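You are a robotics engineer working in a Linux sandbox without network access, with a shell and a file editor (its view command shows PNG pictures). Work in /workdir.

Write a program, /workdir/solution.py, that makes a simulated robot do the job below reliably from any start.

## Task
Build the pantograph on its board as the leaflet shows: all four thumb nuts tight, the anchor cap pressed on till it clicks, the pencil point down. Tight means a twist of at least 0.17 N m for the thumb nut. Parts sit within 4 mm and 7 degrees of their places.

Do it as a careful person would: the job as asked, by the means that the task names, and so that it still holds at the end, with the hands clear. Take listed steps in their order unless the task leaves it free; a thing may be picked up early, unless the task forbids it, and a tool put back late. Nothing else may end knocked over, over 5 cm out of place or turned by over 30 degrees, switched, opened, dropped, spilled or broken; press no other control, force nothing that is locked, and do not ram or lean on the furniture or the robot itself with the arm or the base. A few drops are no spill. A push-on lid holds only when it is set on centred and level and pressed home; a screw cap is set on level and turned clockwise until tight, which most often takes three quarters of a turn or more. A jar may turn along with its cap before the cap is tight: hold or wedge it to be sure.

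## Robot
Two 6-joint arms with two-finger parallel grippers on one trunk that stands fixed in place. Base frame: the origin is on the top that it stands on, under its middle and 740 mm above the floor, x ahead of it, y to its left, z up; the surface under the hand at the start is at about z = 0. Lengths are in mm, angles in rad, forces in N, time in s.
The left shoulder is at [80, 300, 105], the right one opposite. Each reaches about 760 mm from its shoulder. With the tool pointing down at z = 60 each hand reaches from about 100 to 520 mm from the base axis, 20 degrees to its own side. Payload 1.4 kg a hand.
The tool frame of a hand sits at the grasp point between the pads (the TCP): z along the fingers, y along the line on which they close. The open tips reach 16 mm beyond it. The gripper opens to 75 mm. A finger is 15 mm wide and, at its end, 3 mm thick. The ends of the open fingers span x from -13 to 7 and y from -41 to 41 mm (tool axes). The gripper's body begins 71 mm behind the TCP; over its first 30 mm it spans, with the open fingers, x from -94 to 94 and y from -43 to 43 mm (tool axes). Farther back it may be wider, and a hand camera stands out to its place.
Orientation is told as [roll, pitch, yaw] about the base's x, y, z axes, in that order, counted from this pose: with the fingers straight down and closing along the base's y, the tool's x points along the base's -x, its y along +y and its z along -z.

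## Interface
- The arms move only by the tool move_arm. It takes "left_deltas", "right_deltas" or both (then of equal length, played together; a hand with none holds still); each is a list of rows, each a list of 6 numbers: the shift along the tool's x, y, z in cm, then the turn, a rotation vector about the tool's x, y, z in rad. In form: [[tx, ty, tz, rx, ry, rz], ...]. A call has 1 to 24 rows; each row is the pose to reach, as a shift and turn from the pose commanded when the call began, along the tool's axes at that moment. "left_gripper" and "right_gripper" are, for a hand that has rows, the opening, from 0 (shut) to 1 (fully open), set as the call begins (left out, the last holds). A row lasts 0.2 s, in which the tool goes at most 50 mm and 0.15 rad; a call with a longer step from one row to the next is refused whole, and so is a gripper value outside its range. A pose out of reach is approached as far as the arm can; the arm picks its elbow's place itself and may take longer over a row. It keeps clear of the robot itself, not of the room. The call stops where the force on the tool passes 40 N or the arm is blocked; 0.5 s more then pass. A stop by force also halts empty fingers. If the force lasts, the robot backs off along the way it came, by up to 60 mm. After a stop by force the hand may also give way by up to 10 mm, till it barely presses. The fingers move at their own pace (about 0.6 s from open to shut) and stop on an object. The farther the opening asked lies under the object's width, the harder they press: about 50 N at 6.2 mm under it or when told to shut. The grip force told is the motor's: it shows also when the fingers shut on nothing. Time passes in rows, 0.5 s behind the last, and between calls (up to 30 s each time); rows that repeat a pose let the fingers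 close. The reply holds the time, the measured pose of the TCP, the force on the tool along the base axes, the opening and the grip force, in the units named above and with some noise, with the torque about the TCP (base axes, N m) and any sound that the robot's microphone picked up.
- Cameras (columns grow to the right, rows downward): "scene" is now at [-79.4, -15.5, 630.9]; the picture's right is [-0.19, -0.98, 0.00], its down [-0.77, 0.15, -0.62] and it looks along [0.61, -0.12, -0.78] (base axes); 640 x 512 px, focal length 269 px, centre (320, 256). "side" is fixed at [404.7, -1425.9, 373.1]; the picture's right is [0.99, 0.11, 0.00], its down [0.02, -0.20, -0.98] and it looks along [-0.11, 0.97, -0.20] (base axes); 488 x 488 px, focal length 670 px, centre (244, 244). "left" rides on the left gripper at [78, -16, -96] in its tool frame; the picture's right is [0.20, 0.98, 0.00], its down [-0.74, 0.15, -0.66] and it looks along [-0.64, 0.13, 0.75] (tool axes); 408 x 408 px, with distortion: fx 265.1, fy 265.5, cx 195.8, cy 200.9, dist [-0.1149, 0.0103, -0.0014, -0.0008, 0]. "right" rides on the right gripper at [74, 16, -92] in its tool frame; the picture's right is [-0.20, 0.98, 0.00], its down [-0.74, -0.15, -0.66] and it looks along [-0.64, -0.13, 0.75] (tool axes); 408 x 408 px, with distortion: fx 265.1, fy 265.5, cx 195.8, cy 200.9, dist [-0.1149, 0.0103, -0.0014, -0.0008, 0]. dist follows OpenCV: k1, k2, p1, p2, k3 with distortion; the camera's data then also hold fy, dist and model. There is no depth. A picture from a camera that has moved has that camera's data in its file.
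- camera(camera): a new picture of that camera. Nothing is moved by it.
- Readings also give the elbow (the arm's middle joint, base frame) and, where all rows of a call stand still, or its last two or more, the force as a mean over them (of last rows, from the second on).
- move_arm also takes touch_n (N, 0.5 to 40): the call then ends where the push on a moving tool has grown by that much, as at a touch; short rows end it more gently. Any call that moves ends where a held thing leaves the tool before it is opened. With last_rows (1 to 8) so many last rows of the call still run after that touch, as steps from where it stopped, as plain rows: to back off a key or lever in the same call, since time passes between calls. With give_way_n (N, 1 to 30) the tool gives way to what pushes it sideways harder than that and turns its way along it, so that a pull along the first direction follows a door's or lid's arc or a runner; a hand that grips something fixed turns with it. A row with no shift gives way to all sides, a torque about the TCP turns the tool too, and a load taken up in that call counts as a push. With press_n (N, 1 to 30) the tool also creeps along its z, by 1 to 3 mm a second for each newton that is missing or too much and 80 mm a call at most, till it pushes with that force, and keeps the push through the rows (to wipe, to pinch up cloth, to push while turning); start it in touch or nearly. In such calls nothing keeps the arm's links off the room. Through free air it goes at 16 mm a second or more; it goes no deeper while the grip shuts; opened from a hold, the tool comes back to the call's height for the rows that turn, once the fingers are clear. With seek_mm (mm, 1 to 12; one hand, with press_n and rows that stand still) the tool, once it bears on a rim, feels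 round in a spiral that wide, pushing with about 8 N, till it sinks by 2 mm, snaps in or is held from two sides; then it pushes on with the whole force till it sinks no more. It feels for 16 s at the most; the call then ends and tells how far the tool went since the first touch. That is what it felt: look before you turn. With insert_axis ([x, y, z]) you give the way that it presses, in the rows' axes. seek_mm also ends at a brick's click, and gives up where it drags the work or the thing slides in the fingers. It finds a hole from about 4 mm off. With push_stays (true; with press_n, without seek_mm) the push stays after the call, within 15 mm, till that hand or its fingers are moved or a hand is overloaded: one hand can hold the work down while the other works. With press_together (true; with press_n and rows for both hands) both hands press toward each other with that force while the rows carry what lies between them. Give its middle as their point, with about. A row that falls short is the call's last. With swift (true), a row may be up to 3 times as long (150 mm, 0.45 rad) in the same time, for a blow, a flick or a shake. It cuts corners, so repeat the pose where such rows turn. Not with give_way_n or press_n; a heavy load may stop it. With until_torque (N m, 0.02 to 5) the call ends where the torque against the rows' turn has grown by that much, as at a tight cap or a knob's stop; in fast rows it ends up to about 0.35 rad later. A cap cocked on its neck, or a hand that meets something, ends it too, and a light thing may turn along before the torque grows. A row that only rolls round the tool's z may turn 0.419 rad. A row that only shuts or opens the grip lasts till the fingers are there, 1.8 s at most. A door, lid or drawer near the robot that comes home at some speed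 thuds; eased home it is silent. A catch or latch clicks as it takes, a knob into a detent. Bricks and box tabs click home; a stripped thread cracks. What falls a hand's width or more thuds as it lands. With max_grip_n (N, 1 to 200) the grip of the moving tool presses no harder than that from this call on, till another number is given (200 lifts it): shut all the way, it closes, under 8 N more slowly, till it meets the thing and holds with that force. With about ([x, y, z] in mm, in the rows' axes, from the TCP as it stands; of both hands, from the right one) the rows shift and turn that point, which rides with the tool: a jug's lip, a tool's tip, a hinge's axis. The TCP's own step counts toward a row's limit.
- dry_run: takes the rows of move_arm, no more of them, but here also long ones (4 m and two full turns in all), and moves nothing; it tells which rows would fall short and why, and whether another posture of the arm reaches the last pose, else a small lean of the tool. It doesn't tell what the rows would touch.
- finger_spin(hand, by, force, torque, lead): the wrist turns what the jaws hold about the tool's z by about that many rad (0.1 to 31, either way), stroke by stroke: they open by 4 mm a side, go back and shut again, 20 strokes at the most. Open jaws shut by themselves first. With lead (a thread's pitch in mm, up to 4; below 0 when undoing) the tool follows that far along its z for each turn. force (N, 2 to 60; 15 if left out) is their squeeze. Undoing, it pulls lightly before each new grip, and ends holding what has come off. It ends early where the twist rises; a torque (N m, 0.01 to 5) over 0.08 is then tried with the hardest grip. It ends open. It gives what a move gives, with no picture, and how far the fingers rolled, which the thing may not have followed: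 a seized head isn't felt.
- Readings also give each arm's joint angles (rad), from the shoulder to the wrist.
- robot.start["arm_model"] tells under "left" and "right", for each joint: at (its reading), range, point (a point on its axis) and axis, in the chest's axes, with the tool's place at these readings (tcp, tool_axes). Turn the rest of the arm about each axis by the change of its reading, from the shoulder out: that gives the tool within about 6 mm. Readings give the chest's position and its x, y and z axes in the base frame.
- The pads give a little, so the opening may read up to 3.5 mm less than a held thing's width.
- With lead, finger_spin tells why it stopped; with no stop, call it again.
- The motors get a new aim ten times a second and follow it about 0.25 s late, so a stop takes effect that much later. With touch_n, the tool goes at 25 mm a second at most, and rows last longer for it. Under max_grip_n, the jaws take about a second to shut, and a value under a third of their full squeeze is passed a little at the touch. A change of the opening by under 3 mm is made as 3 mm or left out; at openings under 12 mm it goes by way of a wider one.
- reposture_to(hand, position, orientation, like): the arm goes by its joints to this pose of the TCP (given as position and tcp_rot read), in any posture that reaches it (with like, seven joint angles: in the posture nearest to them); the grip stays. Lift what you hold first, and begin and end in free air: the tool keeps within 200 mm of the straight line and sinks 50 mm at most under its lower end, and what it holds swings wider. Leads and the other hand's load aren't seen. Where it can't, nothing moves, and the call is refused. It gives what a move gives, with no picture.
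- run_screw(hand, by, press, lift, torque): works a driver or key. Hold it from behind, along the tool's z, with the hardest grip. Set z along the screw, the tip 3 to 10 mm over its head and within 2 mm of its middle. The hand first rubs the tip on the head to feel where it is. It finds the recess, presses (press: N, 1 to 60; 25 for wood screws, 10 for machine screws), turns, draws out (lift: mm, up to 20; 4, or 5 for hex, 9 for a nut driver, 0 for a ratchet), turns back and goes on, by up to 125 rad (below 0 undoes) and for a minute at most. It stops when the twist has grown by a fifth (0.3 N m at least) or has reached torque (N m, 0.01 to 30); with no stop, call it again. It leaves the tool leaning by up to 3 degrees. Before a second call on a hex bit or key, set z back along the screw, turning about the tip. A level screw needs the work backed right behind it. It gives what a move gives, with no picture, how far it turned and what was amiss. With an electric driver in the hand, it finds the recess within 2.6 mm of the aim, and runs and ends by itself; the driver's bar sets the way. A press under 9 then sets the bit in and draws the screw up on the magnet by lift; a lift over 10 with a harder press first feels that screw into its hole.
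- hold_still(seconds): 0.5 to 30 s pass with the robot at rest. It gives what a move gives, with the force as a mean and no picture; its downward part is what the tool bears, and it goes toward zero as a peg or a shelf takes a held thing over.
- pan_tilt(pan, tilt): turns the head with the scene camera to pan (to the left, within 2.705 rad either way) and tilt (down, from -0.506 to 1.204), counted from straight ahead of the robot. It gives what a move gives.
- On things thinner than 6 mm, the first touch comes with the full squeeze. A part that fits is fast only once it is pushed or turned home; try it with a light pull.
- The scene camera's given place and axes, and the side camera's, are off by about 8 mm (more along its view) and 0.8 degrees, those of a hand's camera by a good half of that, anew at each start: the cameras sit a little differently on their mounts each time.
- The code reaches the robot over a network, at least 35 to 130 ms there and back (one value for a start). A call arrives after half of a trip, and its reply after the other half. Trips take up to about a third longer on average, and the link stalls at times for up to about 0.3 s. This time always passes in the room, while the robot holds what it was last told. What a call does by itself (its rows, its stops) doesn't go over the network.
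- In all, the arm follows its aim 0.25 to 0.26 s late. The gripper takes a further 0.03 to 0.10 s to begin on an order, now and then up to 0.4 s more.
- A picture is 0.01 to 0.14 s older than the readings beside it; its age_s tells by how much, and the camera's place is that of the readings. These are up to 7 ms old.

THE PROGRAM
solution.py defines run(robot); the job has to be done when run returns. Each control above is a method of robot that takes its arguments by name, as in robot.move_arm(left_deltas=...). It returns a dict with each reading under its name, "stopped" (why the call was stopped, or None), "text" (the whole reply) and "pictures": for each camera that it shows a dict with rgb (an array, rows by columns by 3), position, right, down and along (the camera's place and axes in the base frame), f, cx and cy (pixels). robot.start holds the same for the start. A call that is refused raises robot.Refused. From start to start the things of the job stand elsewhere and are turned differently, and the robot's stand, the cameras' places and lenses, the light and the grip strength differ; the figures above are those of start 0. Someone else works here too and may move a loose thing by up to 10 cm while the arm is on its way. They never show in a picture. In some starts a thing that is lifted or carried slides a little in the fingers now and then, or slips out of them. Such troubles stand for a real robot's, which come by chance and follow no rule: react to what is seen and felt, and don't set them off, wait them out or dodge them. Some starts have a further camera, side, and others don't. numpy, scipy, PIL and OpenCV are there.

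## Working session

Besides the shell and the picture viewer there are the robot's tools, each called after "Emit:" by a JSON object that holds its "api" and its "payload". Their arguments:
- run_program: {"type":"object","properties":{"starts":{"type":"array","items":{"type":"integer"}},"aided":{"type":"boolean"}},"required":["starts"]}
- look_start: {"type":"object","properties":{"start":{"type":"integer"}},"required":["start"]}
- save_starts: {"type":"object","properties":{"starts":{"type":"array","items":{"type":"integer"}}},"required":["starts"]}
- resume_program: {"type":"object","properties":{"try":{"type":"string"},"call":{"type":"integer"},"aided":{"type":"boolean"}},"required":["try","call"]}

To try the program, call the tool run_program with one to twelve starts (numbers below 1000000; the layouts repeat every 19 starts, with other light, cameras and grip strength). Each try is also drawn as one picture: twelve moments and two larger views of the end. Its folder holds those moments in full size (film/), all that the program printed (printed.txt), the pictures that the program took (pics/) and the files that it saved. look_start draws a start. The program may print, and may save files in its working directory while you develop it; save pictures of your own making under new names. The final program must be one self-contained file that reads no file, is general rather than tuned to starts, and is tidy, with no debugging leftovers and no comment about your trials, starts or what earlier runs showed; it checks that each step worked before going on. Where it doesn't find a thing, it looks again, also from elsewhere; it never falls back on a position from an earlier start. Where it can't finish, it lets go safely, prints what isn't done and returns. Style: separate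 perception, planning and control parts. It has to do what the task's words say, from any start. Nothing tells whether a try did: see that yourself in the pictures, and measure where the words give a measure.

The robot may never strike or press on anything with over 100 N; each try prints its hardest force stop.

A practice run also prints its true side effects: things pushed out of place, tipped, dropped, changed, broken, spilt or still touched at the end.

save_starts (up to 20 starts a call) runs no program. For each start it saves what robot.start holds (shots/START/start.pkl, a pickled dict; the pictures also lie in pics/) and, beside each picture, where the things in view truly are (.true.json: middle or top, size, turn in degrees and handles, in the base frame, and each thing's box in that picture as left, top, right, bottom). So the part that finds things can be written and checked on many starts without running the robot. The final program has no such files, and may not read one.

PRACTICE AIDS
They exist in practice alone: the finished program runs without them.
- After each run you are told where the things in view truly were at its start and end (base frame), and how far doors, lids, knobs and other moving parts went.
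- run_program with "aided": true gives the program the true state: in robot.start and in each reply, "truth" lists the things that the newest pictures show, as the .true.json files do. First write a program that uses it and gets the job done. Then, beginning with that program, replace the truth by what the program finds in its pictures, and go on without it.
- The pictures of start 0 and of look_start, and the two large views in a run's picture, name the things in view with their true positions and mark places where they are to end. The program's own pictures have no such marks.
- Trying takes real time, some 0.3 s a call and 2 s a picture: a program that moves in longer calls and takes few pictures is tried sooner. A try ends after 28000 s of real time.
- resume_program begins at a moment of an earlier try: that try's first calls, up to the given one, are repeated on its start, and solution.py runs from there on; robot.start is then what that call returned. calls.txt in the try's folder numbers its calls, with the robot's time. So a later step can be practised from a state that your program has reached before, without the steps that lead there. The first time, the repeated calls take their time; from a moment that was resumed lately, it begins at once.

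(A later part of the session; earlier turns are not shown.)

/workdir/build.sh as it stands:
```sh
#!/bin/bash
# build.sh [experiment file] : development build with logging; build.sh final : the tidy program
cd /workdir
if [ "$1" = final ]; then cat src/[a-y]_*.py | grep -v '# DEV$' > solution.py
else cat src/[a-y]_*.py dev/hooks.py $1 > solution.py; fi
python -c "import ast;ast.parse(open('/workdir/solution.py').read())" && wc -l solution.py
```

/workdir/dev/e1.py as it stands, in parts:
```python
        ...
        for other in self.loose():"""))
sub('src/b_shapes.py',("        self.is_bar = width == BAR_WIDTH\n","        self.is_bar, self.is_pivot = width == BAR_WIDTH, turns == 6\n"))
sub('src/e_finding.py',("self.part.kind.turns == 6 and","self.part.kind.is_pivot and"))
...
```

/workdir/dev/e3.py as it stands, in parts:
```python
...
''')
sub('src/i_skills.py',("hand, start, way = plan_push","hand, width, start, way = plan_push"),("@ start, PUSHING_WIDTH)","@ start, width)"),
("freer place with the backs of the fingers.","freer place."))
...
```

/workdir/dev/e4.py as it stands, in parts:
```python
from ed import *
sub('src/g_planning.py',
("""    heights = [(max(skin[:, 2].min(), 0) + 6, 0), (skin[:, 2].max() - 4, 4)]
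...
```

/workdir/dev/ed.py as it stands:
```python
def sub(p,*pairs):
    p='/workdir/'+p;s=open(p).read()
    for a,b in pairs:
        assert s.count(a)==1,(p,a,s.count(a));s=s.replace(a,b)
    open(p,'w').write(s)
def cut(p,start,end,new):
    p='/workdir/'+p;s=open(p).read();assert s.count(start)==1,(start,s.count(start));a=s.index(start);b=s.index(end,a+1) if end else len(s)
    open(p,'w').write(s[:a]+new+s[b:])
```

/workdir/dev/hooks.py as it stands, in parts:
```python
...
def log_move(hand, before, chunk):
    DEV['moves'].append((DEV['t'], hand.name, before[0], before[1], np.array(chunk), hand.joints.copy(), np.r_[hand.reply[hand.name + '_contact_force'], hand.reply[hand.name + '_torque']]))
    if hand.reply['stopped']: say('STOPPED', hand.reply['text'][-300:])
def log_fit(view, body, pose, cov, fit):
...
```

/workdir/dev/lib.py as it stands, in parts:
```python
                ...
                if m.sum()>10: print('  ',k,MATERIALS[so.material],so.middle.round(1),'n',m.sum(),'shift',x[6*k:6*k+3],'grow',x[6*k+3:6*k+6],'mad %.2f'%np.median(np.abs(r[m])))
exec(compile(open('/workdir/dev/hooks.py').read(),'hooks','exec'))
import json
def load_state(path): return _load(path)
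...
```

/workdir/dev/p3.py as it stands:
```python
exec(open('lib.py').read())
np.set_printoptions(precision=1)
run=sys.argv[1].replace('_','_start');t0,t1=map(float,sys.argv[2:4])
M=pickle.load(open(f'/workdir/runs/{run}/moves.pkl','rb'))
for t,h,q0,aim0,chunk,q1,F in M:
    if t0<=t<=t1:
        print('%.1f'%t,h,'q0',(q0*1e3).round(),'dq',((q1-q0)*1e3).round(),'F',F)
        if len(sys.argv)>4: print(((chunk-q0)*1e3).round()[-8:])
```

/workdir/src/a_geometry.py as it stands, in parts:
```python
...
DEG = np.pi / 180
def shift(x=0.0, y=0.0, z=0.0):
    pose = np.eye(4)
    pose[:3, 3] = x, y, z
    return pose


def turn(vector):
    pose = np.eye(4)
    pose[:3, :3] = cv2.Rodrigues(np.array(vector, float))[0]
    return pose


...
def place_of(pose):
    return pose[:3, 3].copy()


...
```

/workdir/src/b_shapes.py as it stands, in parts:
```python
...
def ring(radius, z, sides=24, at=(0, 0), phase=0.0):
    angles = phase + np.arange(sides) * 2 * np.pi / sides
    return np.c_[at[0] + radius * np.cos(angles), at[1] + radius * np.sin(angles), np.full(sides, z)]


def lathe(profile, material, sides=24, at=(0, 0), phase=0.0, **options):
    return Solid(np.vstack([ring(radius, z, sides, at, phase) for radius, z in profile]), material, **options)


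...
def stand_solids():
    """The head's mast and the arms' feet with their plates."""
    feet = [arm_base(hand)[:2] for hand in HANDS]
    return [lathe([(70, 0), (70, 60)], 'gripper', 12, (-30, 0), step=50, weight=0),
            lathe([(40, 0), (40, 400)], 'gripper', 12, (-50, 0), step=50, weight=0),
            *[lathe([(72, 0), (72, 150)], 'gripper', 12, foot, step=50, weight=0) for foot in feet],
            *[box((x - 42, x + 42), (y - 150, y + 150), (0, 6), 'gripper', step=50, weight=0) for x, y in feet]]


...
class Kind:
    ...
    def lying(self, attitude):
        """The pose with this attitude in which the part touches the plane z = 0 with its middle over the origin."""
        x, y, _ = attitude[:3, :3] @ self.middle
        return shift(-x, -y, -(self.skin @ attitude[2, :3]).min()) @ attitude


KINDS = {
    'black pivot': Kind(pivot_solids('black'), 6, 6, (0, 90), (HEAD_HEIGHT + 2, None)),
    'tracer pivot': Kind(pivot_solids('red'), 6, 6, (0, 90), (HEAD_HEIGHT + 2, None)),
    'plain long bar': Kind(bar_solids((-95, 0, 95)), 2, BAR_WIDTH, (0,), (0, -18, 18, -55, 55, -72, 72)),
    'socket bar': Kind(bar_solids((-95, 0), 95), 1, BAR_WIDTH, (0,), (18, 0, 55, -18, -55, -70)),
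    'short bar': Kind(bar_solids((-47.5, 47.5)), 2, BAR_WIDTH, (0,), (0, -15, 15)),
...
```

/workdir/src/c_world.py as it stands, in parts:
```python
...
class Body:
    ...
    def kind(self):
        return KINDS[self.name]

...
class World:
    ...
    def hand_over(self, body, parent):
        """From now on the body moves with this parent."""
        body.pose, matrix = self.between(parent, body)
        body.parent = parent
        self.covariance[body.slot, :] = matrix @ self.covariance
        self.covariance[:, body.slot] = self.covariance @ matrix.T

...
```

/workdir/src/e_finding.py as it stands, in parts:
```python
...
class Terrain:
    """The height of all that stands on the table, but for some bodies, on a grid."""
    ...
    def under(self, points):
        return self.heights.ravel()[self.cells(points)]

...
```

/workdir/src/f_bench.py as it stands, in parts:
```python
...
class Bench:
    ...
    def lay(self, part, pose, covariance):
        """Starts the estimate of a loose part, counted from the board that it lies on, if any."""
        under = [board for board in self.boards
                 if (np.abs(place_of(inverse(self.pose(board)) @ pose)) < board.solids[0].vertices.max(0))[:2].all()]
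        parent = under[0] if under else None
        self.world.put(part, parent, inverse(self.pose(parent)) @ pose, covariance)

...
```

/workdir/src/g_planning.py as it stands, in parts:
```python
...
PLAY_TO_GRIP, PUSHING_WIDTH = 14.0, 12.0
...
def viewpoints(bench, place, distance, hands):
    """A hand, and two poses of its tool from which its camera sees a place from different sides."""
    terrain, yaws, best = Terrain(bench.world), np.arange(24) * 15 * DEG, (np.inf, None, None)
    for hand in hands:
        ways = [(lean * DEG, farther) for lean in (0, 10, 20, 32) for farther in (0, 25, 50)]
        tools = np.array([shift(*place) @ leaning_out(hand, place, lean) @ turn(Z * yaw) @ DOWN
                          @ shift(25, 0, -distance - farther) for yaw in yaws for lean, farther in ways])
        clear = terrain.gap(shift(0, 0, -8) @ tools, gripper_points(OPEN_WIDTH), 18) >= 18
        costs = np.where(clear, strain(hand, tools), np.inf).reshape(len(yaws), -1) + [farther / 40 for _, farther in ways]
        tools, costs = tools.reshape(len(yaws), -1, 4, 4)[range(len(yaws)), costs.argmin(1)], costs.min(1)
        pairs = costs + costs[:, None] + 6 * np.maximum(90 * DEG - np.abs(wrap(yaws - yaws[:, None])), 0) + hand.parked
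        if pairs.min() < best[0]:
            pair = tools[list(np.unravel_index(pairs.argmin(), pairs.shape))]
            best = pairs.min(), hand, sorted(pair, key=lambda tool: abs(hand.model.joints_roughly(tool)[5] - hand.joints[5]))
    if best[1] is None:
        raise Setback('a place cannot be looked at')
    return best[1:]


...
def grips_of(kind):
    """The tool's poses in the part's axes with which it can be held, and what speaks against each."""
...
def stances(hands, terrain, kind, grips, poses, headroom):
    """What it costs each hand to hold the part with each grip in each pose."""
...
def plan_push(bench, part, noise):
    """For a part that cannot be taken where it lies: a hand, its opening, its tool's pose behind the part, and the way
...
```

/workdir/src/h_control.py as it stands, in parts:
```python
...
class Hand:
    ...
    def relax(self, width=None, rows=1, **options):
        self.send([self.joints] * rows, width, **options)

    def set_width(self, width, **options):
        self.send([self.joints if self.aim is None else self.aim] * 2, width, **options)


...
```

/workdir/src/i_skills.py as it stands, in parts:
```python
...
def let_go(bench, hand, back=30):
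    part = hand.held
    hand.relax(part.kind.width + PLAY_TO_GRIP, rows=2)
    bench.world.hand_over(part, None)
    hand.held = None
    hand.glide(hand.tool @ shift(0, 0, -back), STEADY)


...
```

```bash
cd /workdir/dev; cp -r ../src ../old/src_ctx9; python - <<'E'
from ed import *
sub('src/b_shapes.py',("*[lathe([(72, 0), (72, 150)], 'gripper', 12, foot, step=50, weight=0) for foot in feet]","*[lathe([(56, 0), (56, 110)], 'gripper', 12, foot, step=50, weight=0) for foot in feet]"))
sub('src/g_planning.py',("for lean in (0, 10, 20, 32) for farther","for lean in (0, 10, 20, 32, 44, -14, -28) for farther"))
sub('src/i_skills.py',("    hand.relax(part.kind.width + PLAY_TO_GRIP, rows=2)\n    bench.world.hand_over(part, None)","    hand.relax()\n    hand.set_width(part.kind.width + PLAY_TO_GRIP)\n    bench.world.hand_over(part, None)"))
sub('dev/hooks.py',("say('STOPPED', hand.reply['text'][-300:])","say('STOPPED', hand.reply['stopped'])"))
E
cat > q5.py <<'E'
exec(open('lib.py').read())
say=lambda *a:None
b=load_state('/workdir/runs/033_start15/state231.pkl')
b.stand.solids=stand_solids()
for p in b.parts: p.solids=KINDS[p.name].solids
print([ (place_of(x.pose).round()) for x in b.boards])
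cap=[p for p in b.parts if p.name=='anchor cap'][0];kind=cap.kind
grips,against=grips_of(kind)
T=Terrain(b.world,[cap])
for x in range(100,581,40):
    row=''
    for y in range(-470,-60,40):
        pl=np.array([x,y,10.])
        if T.under(pl+ring(12,0)).max()>1: row+='    #    ';continue
        try: viewpoints(b,pl,70,b.hands);v='v'
        except Setback: v='-'
        s=''
        for att in (np.eye(4),turn(Y*90*DEG),turn(Z*60*DEG)@turn(Y*90*DEG),turn(Z*120*DEG)@turn(Y*90*DEG)):
            P=shift(x,y,0)@kind.lying(att);c=(stances(b.hands,T,kind,grips,P@kind.equals,12)+against[:,None]).min()
            if np.isfinite(c): s+='g' if c<8 else 'G'
            else:
                b.lay(cap,P,np.zeros((6,6)))
                try: plan_push(b,cap,1);s+='p'
                except Setback: s+='X'
        row+='  '+v+':'+s+' '
    print(x,row,flush=True)
E
time python q5.py
```

```text
[array([353., 126.,   0.]), array([361., 470.,   0.]), array([ 361., -204.,   -0.])]
100   v:gggg     #        #        #        #        #        #        #        #      v:gggg   v:gggg 
140   v:gggg   v:gggg   v:gGpG   v:XXXX   -:XXXX   v:XXXX   v:pppp   v:gggp   v:gggg   v:gggg   v:gggg 
180   v:gggg   v:gggg   v:gggg   v:gppg   v:gppp   v:pppp   v:gggg   v:gggg   v:gggg   v:gggg   v:gggg 
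220   v:gggg   v:gggg   v:gggg   v:gggg   v:gpGp   v:gppg   v:ggGg   v:gggg   v:gggg   v:gggg   v:gggg 
260   v:gggg   v:gggg   v:gggg   v:gggg     #        #        #        #        #        #        #    
300   v:gggg   v:gggg   v:gggg   v:gggg     #        #        #        #        #        #        #    
340   v:gggg   v:gggg   v:gggg   v:gggg     #        #        #        #        #        #        #    
380   v:gggg   v:gggg   v:gggg   v:gggg     #        #        #        #        #        #      v:gpgG 
420   v:gggg   v:gggg   v:gggg   v:gpgg     #        #        #        #        #        #      v:gpgg 
460   v:gggg   v:gggg   v:gggg   v:gpgg     #        #        #        #        #        #      v:gggg 
500   v:gggg   v:gggg   v:gggg   v:gggg   v:gggg   v:gggg   v:gggg   v:gggg   v:ggpg   v:XXXX     #    
540   v:ggpg   v:gggg   v:gggg   v:gggg   v:gggg   v:gpgg   v:gpgg   v:gpgp   v:ggpp   v:GXXX     #    
580   v:ggpg   v:ggpg   v:gggg   v:gggg   v:gggg   v:gggg   v:gggG   v:gggp   v:gggp   v:XXXX     #    
real	4m54.645s
user	4m50.021s
sys	0m1.881s
```

```bash
cd /workdir
./build.sh
```

```text
2509 solution.py
```

Emit:
{"api": "run_program", "payload": {"starts": [1,17], "aided": true}}

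```text
start 1: the program ran to its end; ended at 2611 s after 1330 calls; force stops 0; side effects: none; picture: runs/034_start1/film.png
truly, at the start (base frame, mm): pantograph board middle [308.0, 78.0, 23.0], turned -85.0 degrees; pivot middle [205.0, -164.0, 21.0], turned 120.0 degrees; pivot middle [330.0, -207.0, 34.0], turned -90.0 degrees; pivot middle [449.0, -206.0, 21.0], turned 113.0 degrees; tracer pivot middle [360.0, -371.0, 21.0], turned -146.0 degrees; plain long bar middle [358.0, 426.0, 30.0], turned -81.0 degrees; socket bar middle [303.0, 418.0, 37.0], turned -81.0 degrees; short bar middle [247.0, 409.0, 30.0], turned -81.0 degrees; short bar middle [192.0, 401.0, 30.0], turned -81.0 degrees; thick pencil middle [401.0, -264.0, 44.0], turned -90.0 degrees; thumb nut middle [363.0, -169.0, 25.0], turned -20.0 degrees; thumb nut middle [255.0, -207.0, 25.0], turned -90.0 degrees; thumb nut middle [294.0, -297.0, 25.0], turned 95.0 degrees; thumb nut middle [414.0, -362.0, 12.0], turned -179.0 degrees; anchor cap middle [208.0, -361.0, 9.0], turned -47.0 degrees; bar board middle [275.0, 413.0, 13.0], turned -81.0 degrees
truly, at the end (base frame, mm): pantograph board middle [308.0, 78.0, 23.0], turned -85.0 degrees; pivot middle [380.0, 84.0, 32.0], turned 29.0 degrees; pivot middle [319.0, 11.0, 32.0], turned -91.0 degrees; pivot middle [307.0, 145.0, 32.0], turned 151.0 degrees; tracer pivot middle [246.0, 72.0, 32.0], turned -152.0 degrees; plain long bar middle [307.0, 145.0, 33.0], turned 140.0 degrees; socket bar middle [318.0, 12.0, 48.0], turned -131.0 degrees; short bar middle [282.0, 42.0, 33.0], turned 140.0 degrees; short bar middle [277.0, 109.0, 41.0], turned 50.0 degrees; thick pencil middle [400.0, -263.0, 44.0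], turned -90.0 degrees; thumb nut middle [319.0, 11.0, 52.0], turned 74.0 degrees; thumb nut middle [307.0, 145.0, 52.0], turned -9.0 degrees; thumb nut middle [380.0, 84.0, 52.0], turned 170.0 degrees; thumb nut middle [246.0, 72.0, 52.0], turned 102.0 degrees; anchor cap middle [208.0, -361.0, 9.0], turned -47.0 degrees; blue drape middle [315.0, 663.0, 18.0], its own corners [[281.0, 676.0, 1.0], [216.0, 603.0, 19.0], [374.0, 651.0, 1.0], [335.0, 747.0, 1.0]], 28% lying open
152 DONE pivot in the left pocket 0
230 DONE pivot in the top pocket 0
284 DONE pivot in the right pocket 0
336 NOT IN tracer pivot
360 DONE pivot in the tracer pocket 0
423 DONE plain long bar from the anchor to the top place 0
479 DONE short bar from the tracer to the right place 0
529 DONE socket bar from the top to the pencil place 0
590 DONE short bar from the left to the tracer place 0
650 SETBACK the thumb nut is no longer where it was
1095 DONE thumb nut on the left pivot 1
1568 DONE thumb nut on the top pivot 0
1981 DONE thumb nut on the right pivot 0
2459 DONE thumb nut on the tracer pivot 0
2477 SETBACK the right arm was stopped: out of reach
2506 SETBACK the right arm was stopped: out of reach
2521 SETBACK the right arm was stopped: out of reach
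2548 SETBACK the right arm was stopped: out of reach
2562 SETBACK the right arm was stopped: out of reach
2589 SETBACK the right arm was stopped: out of reach
2602 SETBACK the right arm was stopped: out of reach
Stopped: the right arm was stopped: out of reach.
Not done: the anchor cap.
Not done: the pencil in its socket.

start 17: the program ran to its end; ended at 1278 s after 776 calls; force stops 0; side effects: none; picture: runs/034_start17/film.png
truly, at the start (base frame, mm): pantograph board middle [384.0, -16.0, 23.0], turned -90.0 degrees; pivot middle [241.0, -250.0, 21.0], turned 88.0 degrees; pivot middle [492.0, -278.0, 21.0], turned -157.0 degrees; pivot middle [366.0, -349.0, 34.0], turned -90.0 degrees; tracer pivot middle [366.0, -405.0, 34.0], turned -90.0 degrees; plain long bar middle [431.0, 339.0, 30.0], turned -73.0 degrees; socket bar middle [377.0, 322.0, 37.0], turned -73.0 degrees; short bar middle [324.0, 306.0, 30.0], turned -73.0 degrees; short bar middle [270.0, 290.0, 30.0], turned -73.0 degrees; thick pencil middle [437.0, -349.0, 44.0], turned -90.0 degrees; thumb nut middle [382.0, -231.0, 25.0], turned 75.0 degrees; thumb nut middle [280.0, -465.0, 7.0], turned -43.0 degrees; thumb nut middle [492.0, -393.0, 7.0], turned 83.0 degrees; thumb nut middle [376.0, -290.0, 25.0], turned -55.0 degrees; anchor cap middle [486.0, -244.0, 9.0], turned 96.0 degrees; bar board middle [350.0, 314.0, 13.0], turned -73.0 degrees
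truly, at the end (base frame, mm): pantograph board middle [380.0, -15.0, 23.0], turned -90.0 degrees; pivot middle [355.0, -97.0, 42.0], turned 115.0 degrees; pivot middle [134.0, 90.0, 10.0], turned -66.0 degrees; pivot middle [448.0, -13.0, 35.0], turned 150.0 degrees; tracer pivot middle [265.0, -125.0, 21.0], turned -13.0 degrees; plain long bar middle [129.0, 88.0, 11.0], turned 110.0 degrees; socket bar middle [352.0, -100.0, 57.0], turned -137.0 degrees; short bar middle [102.0, 127.0, 11.0], turned -66.0 degrees; short bar middle [310.0, -111.0, 33.0], turned 18.0 degrees; thick pencil middle [436.0, -350.0, 44.0], turned -90.0 degrees; thumb nut middle [383.0, 46.0, 37.0], turned 23.0 degrees; thumb nut middle [110.0, 80.0, 12.0], turned 120.0 degrees; thumb nut middle [492.0, -393.0, 7.0], turned 83.0 degrees; thumb nut middle [385.0, 52.0, 23.0], turned -76.0 degrees; anchor cap middle [486.0, -244.0, 9.0], turned 96.0 degrees; blue drape middle [365.0, 563.0, 18.0], its own corners [[331.0, 576.0, 1.0], [266.0, 503.0, 19.0], [424.0, 551.0, 1.0], [385.0, 647.0, 1.0]], 28% lying open
99 NOT IN black pivot
113 NOT IN black pivot
129 NOT IN black pivot
160 DONE pivot in the left pocket 0
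220 DONE pivot in the top pocket 0
268 DONE pivot in the right pocket 0
311 DONE pivot in the tracer pocket 0
376 DONE plain long bar from the anchor to the top place 0
440 DONE short bar from the tracer to the right place 0
552 DONE socket bar from the top to the pencil place 0
610 DONE short bar from the left to the tracer place 0
706 SETBACK the thumb nut could not be lined up
828 SETBACK the thumb nut is no longer where it was
917 SETBACK the thumb nut is not in its place
968 SETBACK the grip has missed
1034 SETBACK the thumb nut is not in its place
1088 SETBACK the thumb nut can be neither taken nor moved
1269 SETBACK the grip has missed
Stopped: the grip has missed.
Not done: the thumb nut on the left pivot.
Not done: the thumb nut on the top pivot.
Not done: the thumb nut on the right pivot.
Not done: the thumb nut on the tracer pivot.
Not done: the anchor cap.
Not done: the pencil in its socket.
```

```bash
cd /workdir/dev; ./lg 034_17 610 920 'look ' 200 | cut -c1-200 | head -120
```

```text
 624.0 c425 guesses 12 False 1.02 S0 z0 [((0.96), 0.95)] | 0.97 u2 z2 [((0.98), 0.96)] | 0.97 u3 z3 [((0.98), 0.96)] | 0.96 u2 z2 [((0.96), 0.97)]
 629.7 c427 guesses 12 False 0.86 S0 z-0 [((0.96), 0.95), ((0.88), 0.4)] | 0.82 u4 z-0 [((0.98), 0.96), ((0.94), 0.4)] | 0.82 u4 z-1 [((0.98), 0.96), ((0.94), 0.4)] | 0.82 u3 z-0 [((0.96), 0.97), ((0.
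 629.7 c427 ADOPTED thumb nut true-est [0. 0.6] low 0.0/0.0 tilt 0/0
 629.7 c427 found thumb nut 0.33 (([ 3.05, -634.77, 0. ]), (0.0))
 629.7 c427 PLAN thumb nut cost 5.8 take 1.1 direct 5.8 right final grip [-3.71 0. 20.23] lean -18 q [-0.6 0.16 0.49 -0.96 -0.03 0.02] [ 0.8 0.79 -0.63 -0.38 0.2 0.76]
 639.4 c435 before grip true-est [0.2 0.7] low 0.0/0.3 tilt 0/0
 641.6 c437 gripped 22.4 50.1
 641.6 c437 in hand [ 0.35 -0.27 0.13 4.3 1.62 -7.51]
 643.6 c439 grip check [-0.63 -0.06 0.27 -3.28 -7.21 8.58] true-est [ 0.4 -0.4] low 16.0/16.9 tilt 1/0
 652.7 c443 grip check [-0.55 0.05 0.39 0.42 3.19 -0.6 ] true-est [-0.4 1.8] low 73.0/74.4 tilt 1/0
 655.5 c445 offset [-1.13 -0.05 6.63 8.48 5.71 -0. ] true-est [-0.2 1.7] low 51.0/51.5 tilt 1/1
 657.3 c446 line up [ 0.46 1.75 -0.81 12.43 -15.45 0.12]
 658.7 c447 line up [ 0.74 1.63 -0.64 6.95 -9.9 0.11]
 659.8 c448 line up [ 0.79 1.47 -0.74 7.13 -9.97 0.11]
 661.0 c450 offset [-0.92 0.26 12.45 2.27 0.14 -0. ] true-est [0. 1.5] low 57.0/57.3 tilt 1/0
 661.0 c450 line up [ 0.47 1.28 -0.45 7.02 -8.9 0.1 ]
 662.4 c451 line up [ 0.56 1.35 -0.43 7. -8.93 0.1 ]
 663.5 c452 line up [ 0.45 1.5 0.04 6.52 -8.43 0.09]
 664.7 c454 offset [-0.86 0.17 10.81 2.67 0.27 0. ] true-est [-0. 1.4] low 55.0/55.7 tilt 1/0
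 664.7 c454 line up [ 0.28 1.08 1.19 4.7 -6.84 0.07]
 666.1 c455 line up [ 0.18 1.23 1.43 4.5 -6.59 0.06]
 667.5 c456 line up [ 0.49 1.19 1.16 4.83 -7.3 0.07]
 668.6 c458 offset [-1.12 0.14 10.34 3.22 -1.12 0. ] true-est [-0.1 1.7] low 55.0/55.2 tilt 0/0
 668.6 c458 line up [ 0.2 1.31 1.66 2.67 -6.81 0.06]
 670.3 c459 line up [ 0.27 1.54 3.03 2.43 -6.2 0.03]
 671.6 c460 line up [ 0.4 1.24 4.47 0.67 -6.36 -0.01]
 673.0 c462 offset [-1.17 -0.01 6.92 9.66 4.01 0. ] true-est [-0.2 1.7] low 51.0/51.7 tilt 1/1
 675.0 c463 line up [ 0.93 2.11 -1.5 12.43 -17.94 0.15]
 676.3 c464 line up [ 0.92 1.29 -1.23 4.29 -10.76 0.14]
 678.0 c465 line up [ 0.52 1.41 -1.48 3.89 -6.34 0.13]
 679.5 c467 offset [-1.25 0.29 12.41 -3.11 -3.3 -0. ] true-est [0. 1.9] low 57.0/57.2 tilt 0/0
 679.5 c467 line up [ 0.38 1.62 -0.41 2.91 -4.02 0.1 ]
 680.9 c468 line up [ 0.31 1.61 -0.41 2.79 -3.82 0.1 ]
 682.0 c469 line up [ 0.57 1.42 -0.06 0.67 -4.3 0.1 ]
 683.2 c471 offset [-1.19 0.29 11.1 -1.84 -3.95 0. ] true-est [-0. 1.8] low 55.0/55.9 tilt 0/0
 683.2 c471 line up [ 0.3 1.46 0.9 0.48 -3.42 0.07]
 684.6 c472 line up [ 0.4 1.35 1.01 0.31 -3.3 0.07]
 685.8 c473 line up [ 0.56 1.39 1.46 -0.12 -2.95 0.06]
 687.2 c475 offset [-1.45 0.13 8.9 2.37 -2.79 -0. ] true-est [-0.2 2. ] low 54.0/53.7 tilt 0/0
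 687.2 c475 line up [ 0.02 1.52 3.1 -1.14 -4.03 0.03]
 688.7 c476 line up [-0.11 1.25 2.84 -0.45 -6.92 0.04]
 690.2 c477 line up [ 0.08 1.28 2.65 0.71 -10.05 0.04]
 691.5 c479 offset [-1.22 0.05 9.04 10.01 -2.76 0. ] true-est [-0.2 1.8] low 54.0/53.8 tilt 1/1
 691.5 c479 line up [ 0.06 1.3 2.96 -0.7 -11.7 0.04]
 692.9 c480 line up [ 0.71 0.88 1.88 -0.07 -15.31 0.08]
 694.9 c482 offset [ 0.7 -0.28 20.45 -9.05 -25.93 -0. ] true-est [-0.3 1.1] low 65.0/65.1 tilt 1/2
 694.9 c482 line up [ 0.46 0.16 -8.45 -7.72 -11.1 0.45]
 696.5 c483 line up [ 0.99 1.21 -0.53 -7.88 -3.95 0.14]
 697.6 c484 line up [ 0.95 1.33 -0.23 -5.92 -3.57 0.12]
 698.8 c486 offset [ -1.37 0.49 11.41 -5.62 -10.25 0. ] true-est [0.2 1.1] low 56.0/56.2 tilt 0/1
 698.8 c486 line up [ 0.51 1.68 0.59 -5.81 -1. 0.09]
 700.1 c487 line up [ 0.79 1.53 0.28 -5.58 -3.14 0.11]
 701.3 c488 line up [ 0.84 1.41 0.3 -6.72 -3.42 0.11]
 702.5 c490 offset [ -1.38 0.36 11.49 -4.4 -10.35 -0. ] true-est [0.1 1.1] low 56.0/56.3 tilt 0/1
 702.5 c490 line up [ 0.38 1.69 0.51 -5.6 -2.37 0.1 ]
 703.8 c491 line up [ 0.59 1.59 0.82 -7. -2.35 0.09]
 705.0 c492 line up [ 0.57 1.52 1.19 -7.56 -1.9 0.08]
 706.2 c493 SETBACK the thumb nut could not be lined up
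 713.1 c496 grip check [ 0.09 0.02 0.06 -0.22 13.8 0.99] true-est [4.9 1.4] low 38.0/40.7 tilt 6/5
 728.8 c504 set down true-est [ 4.4 -0.3] low 30.0/32.2 tilt 28/12
 736.1 c509 guesses 12 False 0.74 S90 z-0 [((0.62), 0.75)] | 0.74 u47 z-0 [((0.64), 0.84)] | 0.73 u119 z-1 [((0.57), 0.9)] | 0.73 u119 z-1 [((0.57), 0.89)]
 741.8 c511 guesses 12 False 0.75 S90 z-0 [((0.62), 0.75), ((0.65), 0.72)] | 0.74 S90 z-0 [((0.58), 0.75), ((0.65), 0.72)] | 0.71 S90 z-0 [((0.55), 0.74), ((0.6), 0.72)] | 0.71 S90 z-0 [((0.55), 0.74)
 741.8 c511 ADOPTED thumb nut true-est [ 1.8 -0.7] low -5.0/0.0 tilt 87/90
 741.8 c511 PLAN thumb nut cost 16.2 take 3.8 direct inf left relay grip [ 8.9 0. 17.66] lean 54 q [-0.94 -0.19 0.91 -1.17 -0.45 -0.71] [-0.65 0.36 0.54 -0.45 -0.51 0.77]
 774.9 c523 before grip true-est [ 1.9 -3.1] low -5.0/0.7 tilt 87/90
 777.5 c525 gripped 22.4 50.2
 777.5 c525 in hand [ 0.16 0.42 -0.22 -16.34 -3.51 -19.9 ]
 779.7 c527 grip check [ 0.08 -0.18 -0.09 -3.66 3.69 -2.22] true-est [ 3.2 -3. ] low 12.0/17.1 tilt 87/89
 788.7 c531 grip check [0. 0. 0. 0. 0. 0.] true-est [ 4.1 -2.5] low 36.0/39.5 tilt 17/15
 804.0 c539 set down true-est [ 5.4 -0.7] low 18.0/30.3 tilt 53/9
 807.9 c542 CHECKPOINT 542 cpu 68
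 814.5 c545 guesses 12 False 0.86 S90 z-0 [((0.69), 0.91)] | 0.86 S90 z0 [((0.74), 0.85)] | 0.84 u116 z-1 [((0.84), 0.85)] | 0.82 u74 z-2 [((0.77), 0.87)]
 820.5 c547 guesses 12 False 0.79 S90 z-0 [((0.74), 0.85), ((0.65), 0.67)] | 0.75 u78 z2 [((0.77), 0.87), ((0.61), 0.76)] | 0.74 u78 z2 [((0.76), 0.86), ((0.59), 0.76)] | 0.74 S90 z0 [((0.69), 0.91), 
 820.5 c547 ADOPTED thumb nut true-est [ 4.6 -0.4] low -5.0/0.0 tilt 87/90
 820.5 c547 PLAN thumb nut cost 23.5 take 2.1 direct inf left relay grip [-10.46 0. 1.07] lean -108 q [-1.24 -0.11 0.75 -0.63 -0.34 -1.53] [-1.39 0.29 0.3 -0.72 -0.05 -0.21]
 828.1 c551 SETBACK the thumb nut is no longer where it was
 857.3 c561 guesses 12 False 0.94 S0 z18 [((0.91), 0.86)] | 0.94 u5 z21 [((0.98), 0.9)] | 0.93 u4 z21 [((0.96), 0.9)] | 0.93 u4 z21 [((0.96), 0.9)]
 862.9 c563 guesses 12 False 0.95 S0 z18 [((0.91), 0.86), ((0.92), 0.89)] | 0.92 u2 z19 [((0.98), 0.9), ((0.92), 0.89)] | 0.92 u1 z18 [((0.96), 0.9), ((0.92), 0.88)] | 0.92 u1 z19 [((0.96), 0.9), ((0.
 862.9 c563 ADOPTED thumb nut true-est [ 0.2 -0.5] low 18.0/18.1 tilt 0/0
 862.9 c563 PLAN thumb nut cost 6.4 take 2.2 direct 6.4 right final grip [-3.71 0. 20.23] lean -18 q [ 0.05 0.1 0.49 -0.89 -0.08 -0.18] [ 0.8 0.78 -0.62 -0.39 0.2 0.76]
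 875.7 c574 before grip true-est [ 0. -0.2] low 18.0/18.0 tilt 0/0
 878.0 c576 gripped 23.8 50.0
 878.0 c576 in hand [ 0.45 -0.06 0.67 -5.58 3.1 3.09]
 879.9 c578 grip check [-0.51 0.02 0.31 -0.3 -7.37 1.11] true-est [-0. -0.2] low 34.0/34.8 tilt 1/1
 886.5 c581 MOVED bar board [-0.06 1.73 -0.72 1.08 -2.34 0.35]
 886.5 c581 grip check [-0.55 0.02 0.34 -1.03 2.55 3.05] true-est [1. 1.8] low 74.0/74.6 tilt 1/0
 888.7 c583 offset [-0.89 -1.45 11.12 0.19 1.72 0. ] true-est [1.5 1.5] low 55.0/55.9 tilt 1/0
 888.7 c583 line up [-1.23 1.15 0.88 6.45 -4.9 0.07]
 890.3 c584 line up [ 1.58 0.6 0.94 1.47 -14.34 0.11]
 891.5 c585 line up [-1.78 -1.96 0.41 -6.07 -0.78 0.1 ]
 892.6 c587 offset [-0.41 -0.01 10.99 4.94 -1.28 -0. ] true-est [0.9 2. ] low 55.0/55.7 tilt 1/0
 892.6 c587 line up [ 0.18 0.64 1.01 3.34 -9.45 0.09]
 894.0 c589 offset [ 0.12 -0.71 11.05 2.24 -4.11 -0. ] true-est [1.2 1.5] low 55.0/55.8 tilt 0/0
 894.0 c589 line up [-0.52 0.11 0.95 0.56 -6.88 0.09]
 895.5 c591 offset [ 1.6 0.72 11.12 9.41 -11.23 0. ] true-est [1.6 2.1] low 55.0/55.8 tilt 1/1
 895.5 c591 line up [ 0.95 -1.34 0.88 -6.33 -14.28 0.13]
 896.8 c592 line up [ 0.14 -0.36 1.07 0.58 -6.85 0.08]
 896.8 c593 offset [ 0.35 -0.58 10.97 1.73 -4.12 0. ] true-est [1.3 1.3] low 55.0/55.7 tilt 0/0
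 896.8 c593 line up [-0.38 -0.13 1.03 0.42 -6.24 0.08]
 898.4 c594 sunk 1.5
 898.4 c595 offset [-0.46 -0.05 3.06 15.15 7.06 0. ] true-est [0.7 2. ] low 47.0/47.7 tilt 1/1
 903.8 c596 twist 120 of 120 0.14 False T [0.06, 0.02, 0.09] F [-5.4, -6.9, -2.0] 23.8
 917.3 c605 SETBACK the thumb nut is not in its place
```

```bash
cd /workdir/dev; ./lg 034_1 2459 2510 'zzz' 500 | head -30; python p3.py 034_1 2460 2478 v | tail -32
```

```text
2471.2 c1281 look 1281 r: pivot_board 29 q0.93 d0.4/1
2471.2 c1281 guesses 12 False 0.96 S90 z-0 [((0.94), 0.85)] | 0.95 S90 z-0 [((0.92), 0.87)] | 0.95 S90 z-0 [((0.92), 0.86)] | 0.94 S90 z-0 [((0.92), 0.85)]
2477.3 c1282 SHORT t: 2477.3
2477.3 c1282 SETBACK the right arm was stopped: out of reach
2486.0 c1287 look 1287 r: pivot_board 36 q0.97 d0.3/1
2486.0 c1287 guesses 12 False 0.95 S90 z-0 [((0.94), 0.84)] | 0.95 S90 z-0 [((0.94), 0.83)] | 0.94 S90 z-0 [((0.93), 0.83)] | 0.94 S90 z-0 [((0.91), 0.84)]
2495.9 c1290 look 1290 r: pivot_board 13 q0.93 d0.7/2
2495.9 c1290 guesses 12 False 0.95 S90 z0 [((0.94), 0.84), ((0.89), 0.88)] | 0.95 S90 z0 [((0.91), 0.84), ((0.91), 0.89)] | 0.94 S90 z0 [((0.91), 0.84), ((0.86), 0.88)] | 0.92 S90 z0 [((0.93), 0.83), ((0.82), 0.84)]
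2495.9 c1290 ADOPTED anchor cap true-est [-1.7 -0.6] low -1.0/0.0 tilt 90/90
2495.9 c1290 PLAN anchor cap cost 14.2 take 4.0 direct 17.9 right relay grip [-9.66 0. 18.16] lean -54 q [-1.29 -0.08 1.05 -0.66 0.53 -0.97] [ 1.3 -0.05 0.79 -1.39 0.01 0.02]
2505.6 c1291 SHORT t: 2505.6
2505.6 c1291 SETBACK the right arm was stopped: out of reach
 [   1.  -23. -132.  144.    0.   -1.]
 [   1.  -23. -151.  157.    0.   -1.]
 [   1.  -23. -157.  160.    0.   -1.]
 [   1.  -23. -157.  160.    0.   -1.]
 [   1.   -6. -136.  143.    0.   -1.]]
2467.0 left q0 [-791.  156.   53. -238.   -1.  978.] dq [2411.   87. -163.   52.   31. -975.] F [ 0.1 -0.4 -0.9  0.   0.  -0. ]
[[2011.   83. -153.   61.   38. -842.]
 [2131.   87. -161.   64.   39. -890.]
 [2250.   91. -168.   66.   41. -938.]
 [2352.   95. -175.   68.   42. -969.]
 [2401.   97. -179.   69.   42. -983.]
 [2417.   97. -180.   69.   42. -986.]
 [2417.   97. -180.   69.   42. -986.]
 [2412.   80. -159.   52.   27. -972.]]
2471.2 right q0 [-1645.   230.   -94.  -150.   -21.    20.] dq [ 1085.  -633.   853.  -205.    17. -1015.] F [ 0.3 -1.3  0.   0.   0.  -0. ]
[[  696.  -408.   544.  -151.    23.  -702.]
 [  815.  -477.   638.  -173.    25.  -814.]
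 [  933.  -546.   732.  -196.    27.  -925.]
 [ 1034.  -606.   814.  -211.    28.  -998.]
 [ 1083.  -635.   854.  -217.    28. -1030.]
 [ 1099.  -646.   869.  -219.    29. -1037.]
 [ 1099.  -646.   869.  -219.    29. -1037.]
 [ 1094.  -636.   854.  -202.    14. -1023.]]
2477.3 right q0 [-559. -402.  758. -355.   -3. -996.] dq [ 83.  -4.   0.   5.  -1. 886.] F [ 1.9 -2.7  1.5 -0.  -0.1 -0.1]
[[  56.  -12.   11.   15.  -10.  538.]
 [  67.  -12.   11.   15.  -10.  639.]
 [  77.  -13.   11.   16.  -10.  740.]
 [  88.  -13.   12.   16.  -10.  841.]
 [  99.  -14.   12.   16.  -11.  942.]
 [ 109.  -14.   12.   16.  -11. 1043.]
 [ 120.  -14.   12.   17.  -11. 1144.]
 [ 130.  -15.   13.   17.  -11. 1244.]]
```

```bash
cd /workdir/dev; grep -A6 SHORT ../runs/034_start1/log.txt | cut -c1-420 | head -24; python p3.py 034_17 653 661 v; for r in ../runs/034_start1 ../runs/034_start17 ../runs/032_start{0,1,3,5,12,17}; do echo $r; grep -E "grip check|offset|DONE" $r/log.txt | grep -A1 "grip check" | grep offset | sed 's/\[ */[/' | awk '{printf "%s ", $6}'; echo; done
```

```text
2477.3 c1282 SHORT t: 2477.3
left_position: [40.1, 602.8, 146.3]
left_tcp_rot: [0.03, -0.056, 1.621]
left_contact_force: [1.1, -0.4, -0.7]
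left_torque: [0.01, -0.05, -0.03]
left_gripper_width: 42.8
left_grasp_force: 0.0
--
2505.6 c1291 SHORT t: 2505.6
left_position: [40.3, 602.9, 146.4]
left_tcp_rot: [0.03, -0.056, 1.623]
left_contact_force: [-0.4, 0.8, 0.6]
left_torque: [-0.02, 0.0, 0.0]
left_gripper_width: 42.8
left_grasp_force: 0.1
--
2521.0 c1297 SHORT t: 2521.0
left_position: [40.3, 602.7, 146.3]
left_tcp_rot: [0.03, -0.056, 1.623]
left_contact_force: [-0.4, 0.6, 0.9]
left_torque: [-0.01, 0.0, -0.03]
left_gripper_width: 42.8
left_grasp_force: 0.0
--
655.5 right q0 [ 803.  836. -830. -224.  203.  745.] dq [   1.  -25.  136. -107.    1.   -4.] F [-1.  -0.9 -1.9  0.1  0.   0. ]
[[   7.  -37.   67.  -63.   -0.  -16.]
 [   7.  -41.   83.  -75.   -0.  -16.]
 [   8.  -45.   99.  -88.   -1.  -17.]
 [   8.  -48.  115. -102.   -1.  -17.]
 [   9.  -52.  131. -115.   -1.  -18.]
 [   9.  -55.  143. -118.   -1.  -18.]
 [   9.  -55.  143. -118.   -1.  -18.]
 [   4.  -32.  128. -101.   -1.   -4.]]
657.3 right q0 [ 804.  810. -694. -331.  204.  741.] dq [ -1.   4. -29.  26.   0.   1.] F [-1.2 -2.  -0.8  0.  -0.   0. ]
[[ -0.  25. -36.  34.   0.   0.]
 [ -0.  27. -47.  44.   0.   0.]
 [ -0.  29. -56.  47.   0.   0.]
 [ -0.  29. -56.  47.   0.   0.]
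 [ -0.   5. -35.  30.   0.   0.]]
658.7 right q0 [ 804.  814. -723. -305.  205.  742.] dq [-2.  0. -0. 11. 18. 86.] F [-2.6 -2.1 -1.   0.  -0.  -0.1]
[[  0.   0.   0.  22.  36.  92.]
 [  0.   0.   0.  23.  39. 106.]
 [  0.   0.   0.  23.  39. 106.]
 [  0.   0.   0.   6.  24.  92.]]
659.8 right q0 [ 802.  814. -723. -294.  223.  828.] dq [ 1.  1. -1.  1. -0. -1.] F [-0.5 -1.3 -1.8  0.  -0.   0. ]
[[  0.   0.   0.   0.   0.   0.]
 [  0.   0.   0. -32.  30.   0.]
 [  0.   0.   0.   0.   0.   0.]]
661.0 right q0 [ 803.  815. -725. -293.  223.  827.] dq [ 1. -0.  0. -0. -0. -1.] F [-2.6 -1.7 -1.4  0.  -0.   0.1]
[[  0.   0.   0.   0.   0.   0.]
 [  0.   0.   0. -36.  32.   0.]
 [  0.   0.   0.   0.   0.   0.]]
../runs/034_start1
13.97 15.01 10.68 8.29 11.1 28.18 28.73 18.03 20.45 12.19 8.04 12.2 11.78 
../runs/034_start17
11.66 11.38 11.84 6.43 11.57 14.62 12.56 28.13 19.63 20.15 20.49 6.63 11.12 11.48 
../runs/032_start0

../runs/032_start1

../runs/032_start3

../runs/032_start5

../runs/032_start12

../runs/032_start17
```

```bash
cd /workdir/dev; cat b1.py; for s in 1 17; do grep -B4 -A1 "sunk 1.5" ../runs/034_start$s/log.txt | grep -E "offset" | sed 's/  */ /g' | cut -c1-150; done; grep -A25 -m1 SHORT ../runs/034_start1/log.txt | tail -18 | cut -c1-300
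```

```text
exec(open('lib.py').read())
for run in sys.argv[1:]:
    run=run.replace('_','_start');L=looks(run);line='';last=None
    for c,l in L.items():
        if not l['held']:
            if line: print(run,line);line=''
            continue
        n,P,_=l['bodies'][l['held']];k=KINDS[n];sk=carry(P,k.skin);mid=(sk.min(0)+sk.max(0))/2
        tr=l['truth'];c_=[t for t in tr if t['name']==TRUE_NAME.get(n,n)]
        if not c_: continue
        bs=[(p,t) for nn,p,_ in l['bodies'] for t in tr if t['name']==nn and 'board' in nn]
        if not bs: continue
        B,t=min(bs,key=lambda bt:apart(place_of(bt[0]),mid));T=shift(*t['centre'][:2],0)@turn(Z*t['yaw']*DEG)@inverse(B);m=carry(T,mid)
        t2=min(c_,key=lambda t:apart(t['centre'],m));d=np.array(t2['centre'])-m
        ax=unit(l['tool'][:2,0]);
        if not line: line='%s %s c%d '%(l['hand'][0],n[:5],c)
        line+=' %s%.1f/%.1f'%(t['name'][:2] if last!=t['name'] else '',(t2['foot_top_z'][0]-sk[:,2].min()),d[:2]@ax);last=t['name']
 145.4 c64 offset [ 0.76 0.53 12.63 4.65 -2.64 -1.05] true-est [-0.5 -0.2] low 23.0/23.7 tilt 1/0
 223.1 c106 offset [ 0.46 0.41 12.7 2.38 4.22 1.99] true-est [-1.3 1.2] low 25.0/23.7 tilt 1/0
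 277.7 c141 offset [ 0.1 0.19 11.63 -2.84 4.27 0.73] true-est [-0.1 0.3] low 22.0/22.6 tilt 1/0
 332.2 c178 offset [ 0.11 0.68 12.55 13.23 -2.91 -10.94] true-est [-0.4 -0.1] low 24.0/23.5 tilt 1/1
 351.2 c197 offset [ 0.01 1.26 14.06 6.92 -6.68 0.94] true-est [-0.5 -0.7] low 25.0/25.0 tilt 0/1
 414.8 c237 offset [-0.92 -0.16 7.58 2.16 8.31 -1.76] true-est [ 0.7 -1.8] low 35.0/35.6 tilt 1/1
 417.1 c239 offset [-0.96 -0.28 1.29 1.8 2.41 -1.46] true-est [ 0.8 -1.7] low 30.0/29.9 tilt 0/0
 471.5 c280 offset [-0.84 0.22 5.72 0.83 12.33 1.22] true-est [ 0. -0.7] low 34.0/33.8 tilt 1/1
 473.6 c282 offset [ 0.32 0.09 -0.11 -1.75 4.74 0.92] true-est [ 0.2 -0.9] low 29.0/28.4 tilt 0/0
 520.5 c316 offset [-0.06 -0.72 13.13 -7.12 3.67 0.32] true-est [-0.3 -2. ] low 48.0/49.4 tilt 1/1
 523.2 c318 offset [-0.5 -0.6 2.15 -1.21 1.47 0.92] true-est [-0.7 -2.3] low 37.0/38.7 tilt 1/0
 580.8 c354 offset [ -0.41 -1.4 10.7 -26.1 3.04 -3.57] true-est [ 0.1 -1.1] low 47.0/47.1 tilt 2/2
 583.9 c356 offset [-0.24 -0.1 1.01 -1.66 -0.4 3.4 ] true-est [ 0.3 -1.2] low 37.0/37.9 tilt 1/0
 735.1 c415 offset [ 0.18 -0.56 12.76 -12. -14.34 0. ] true-est [1.6 0.9] low 57.0/57.5 tilt 0/1
1145.8 c622 offset [ 0.52 -0.41 11.65 -1.91 -15.53 -0. ] true-est [-0.2 0.3] low 57.0/56.4 tilt 1/1
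1621.3 c867 offset [ 0.54 -0.52 11.46 -9.38 -13.79 -0. ] true-est [-0.6 0.2] low 56.0/55.9 tilt 1/1
2118.6 c1117 offset [ 0.33 -0.25 11.41 -7.59 -8.99 -0. ] true-est [-0. -0.6] low 56.0/56.0 tilt 1/1
 95.3 c51 offset [-0.15 0.22 11.65 5.13 -7.19 0.23] true-est [-0.2 0.6] low 23.0/22.7 tilt 0/1
 109.9 c68 offset [-0.36 0.23 11.65 10.24 -0.68 1.34] true-est [-0.1 0.5] low 23.0/22.7 tilt 1/1
 125.6 c82 offset [-0.04 0.51 12.34 15.15 0.75 3.99] true-est [-0.4 0.7] low 24.0/23.3 tilt 1/1
 152.3 c105 offset [-0.46 0.15 12.74 1.2 0.78 -1.81] true-est [-0.2 0.4] low 24.0/23.8 tilt 0/0
 213.7 c143 offset [-0.43 -0.44 12.99 -2.76 -4.4 -2.18] true-est [-0.8 0.9] low 23.0/24.0 tilt 0/0
 261.8 c177 offset [ 0.25 0.2 12.63 -7.53 -2.59 -0.05] true-est [-0.3 0.1] low 24.0/23.6 tilt 1/0
 305.1 c208 offset [ 0.53 0.37 12.41 7.31 0.15 -2.65] true-est [-0.1 0.5] low 23.0/23.4 tilt 1/0
 368.6 c253 offset [-1.83 0.26 5.12 -4.42 22.01 2.35] true-est [ 1. -0.6] low 32.0/31.8 tilt 2/1
 370.9 c255 offset [-0.9 0.44 0.76 -2.28 6.6 1.65] true-est [ 0.3 -1.1] low 29.0/29.0 tilt 1/0
 431.9 c301 offset [-1. 0.67 1.8 1.14 18.55 -0.26] true-est [-0.2 0.5] low 30.0/29.7 tilt 2/1
 434.1 c303 offset [ 1.29 0.42 -0.08 0.18 2.43 -0.77] true-est [-0.6 0.2] low 29.0/28.7 tilt 1/0
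 544.5 c371 offset [ 0.17 0.15 12.46 1.28 -14.95 0.09] true-est [-0. 0.4] low 48.0/47.9 tilt 1/1
 547.3 c373 offset [-0.5 0.19 0.14 2.47 -5.41 0.42] true-est [0.5 0.9] low 37.0/36.6 tilt 0/0
 600.9 c412 offset [-0.2 0.87 13.31 27.14 2.11 -0.9 ] true-est [0.3 0. ] low 51.0/49.8 tilt 0/2
 604.3 c414 offset [-0.4 0.58 -0.11 8.4 1.36 -1.44] true-est [0.3 0.3] low 37.0/36.7 tilt 1/0
 896.8 c593 offset [ 0.35 -0.58 10.97 1.73 -4.12 0. ] true-est [1.3 1.3] low 55.0/55.7 tilt 0/0
1014.6 c666 offset [ 0.14 0.16 11.78 -1.97 -1.55 -0. ] true-est [-0.1 -0.6] low 16.0/56.5 tilt 0/0
left_elbow: [55.8, 383.0, 360.9]
right_position: [170.2, -352.3, 79.1]
right_tcp_rot: [-0.005, 0.002, -0.586]
right_contact_force: [1. [-0.43 -0.42  0.77 -0.34 -0.01  0.25]
2477.3 c1282 SETBACK the right arm was stopped: out of reach
2486.0 c1287   look 1287 r: pivot_board 36 q0.97 d0.3/1
2486.0 c1287   guesses 12 False 0.95 S90 z-0 [((0.94), 0.84)] | 0.95 S90 z-0 [((0.94), 0.83)] | 0.94 S90 z-0 [((0.93), 0.83)] | 0.94 S90 z-0 [((0.91), 0.84)]
2495.9 c1290   look 1290 r: pivot_board 13 q0.93 d0.7/2
2495.9 c1290   guesses 12 False 0.95 S90 z0 [((0.94), 0.84), ((0.89), 0.88)] | 0.95 S90 z0 [((0.91), 0.84), ((0.91), 0.89)] | 0.94 S90 z0 [((0.91), 0.84), ((0.86), 0.88)] | 0.92 S90 z0 [((0.93), 0.83), ((0.82), 0.84)]
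2495.9 c1290 ADOPTED anchor cap true-est [-1.7 -0.6] low -1.0/0.0 tilt 90/90
2495.9 c1290 PLAN anchor cap cost 14.2 take 4.0 direct 17.9 right relay grip [-9.66  0.   18.16] lean -54 q [-1.29 -0.08  1.05 -0.66  0.53 -0.97] [ 1.3  -0.05  0.79 -1.39  0.01  0.02]
2505.6 c1291 SHORT t: 2505.6
left_position: [40.3, 602.9, 146.4]
left_tcp_rot: [0.03, -0.056, 1.623]
left_contact_force: [-0.4, 0.8, 0.6]
left_torque: [-0.02, 0.0, 0.0]
left_gripper_width: 42.8
left_grasp_force: 0.1
```

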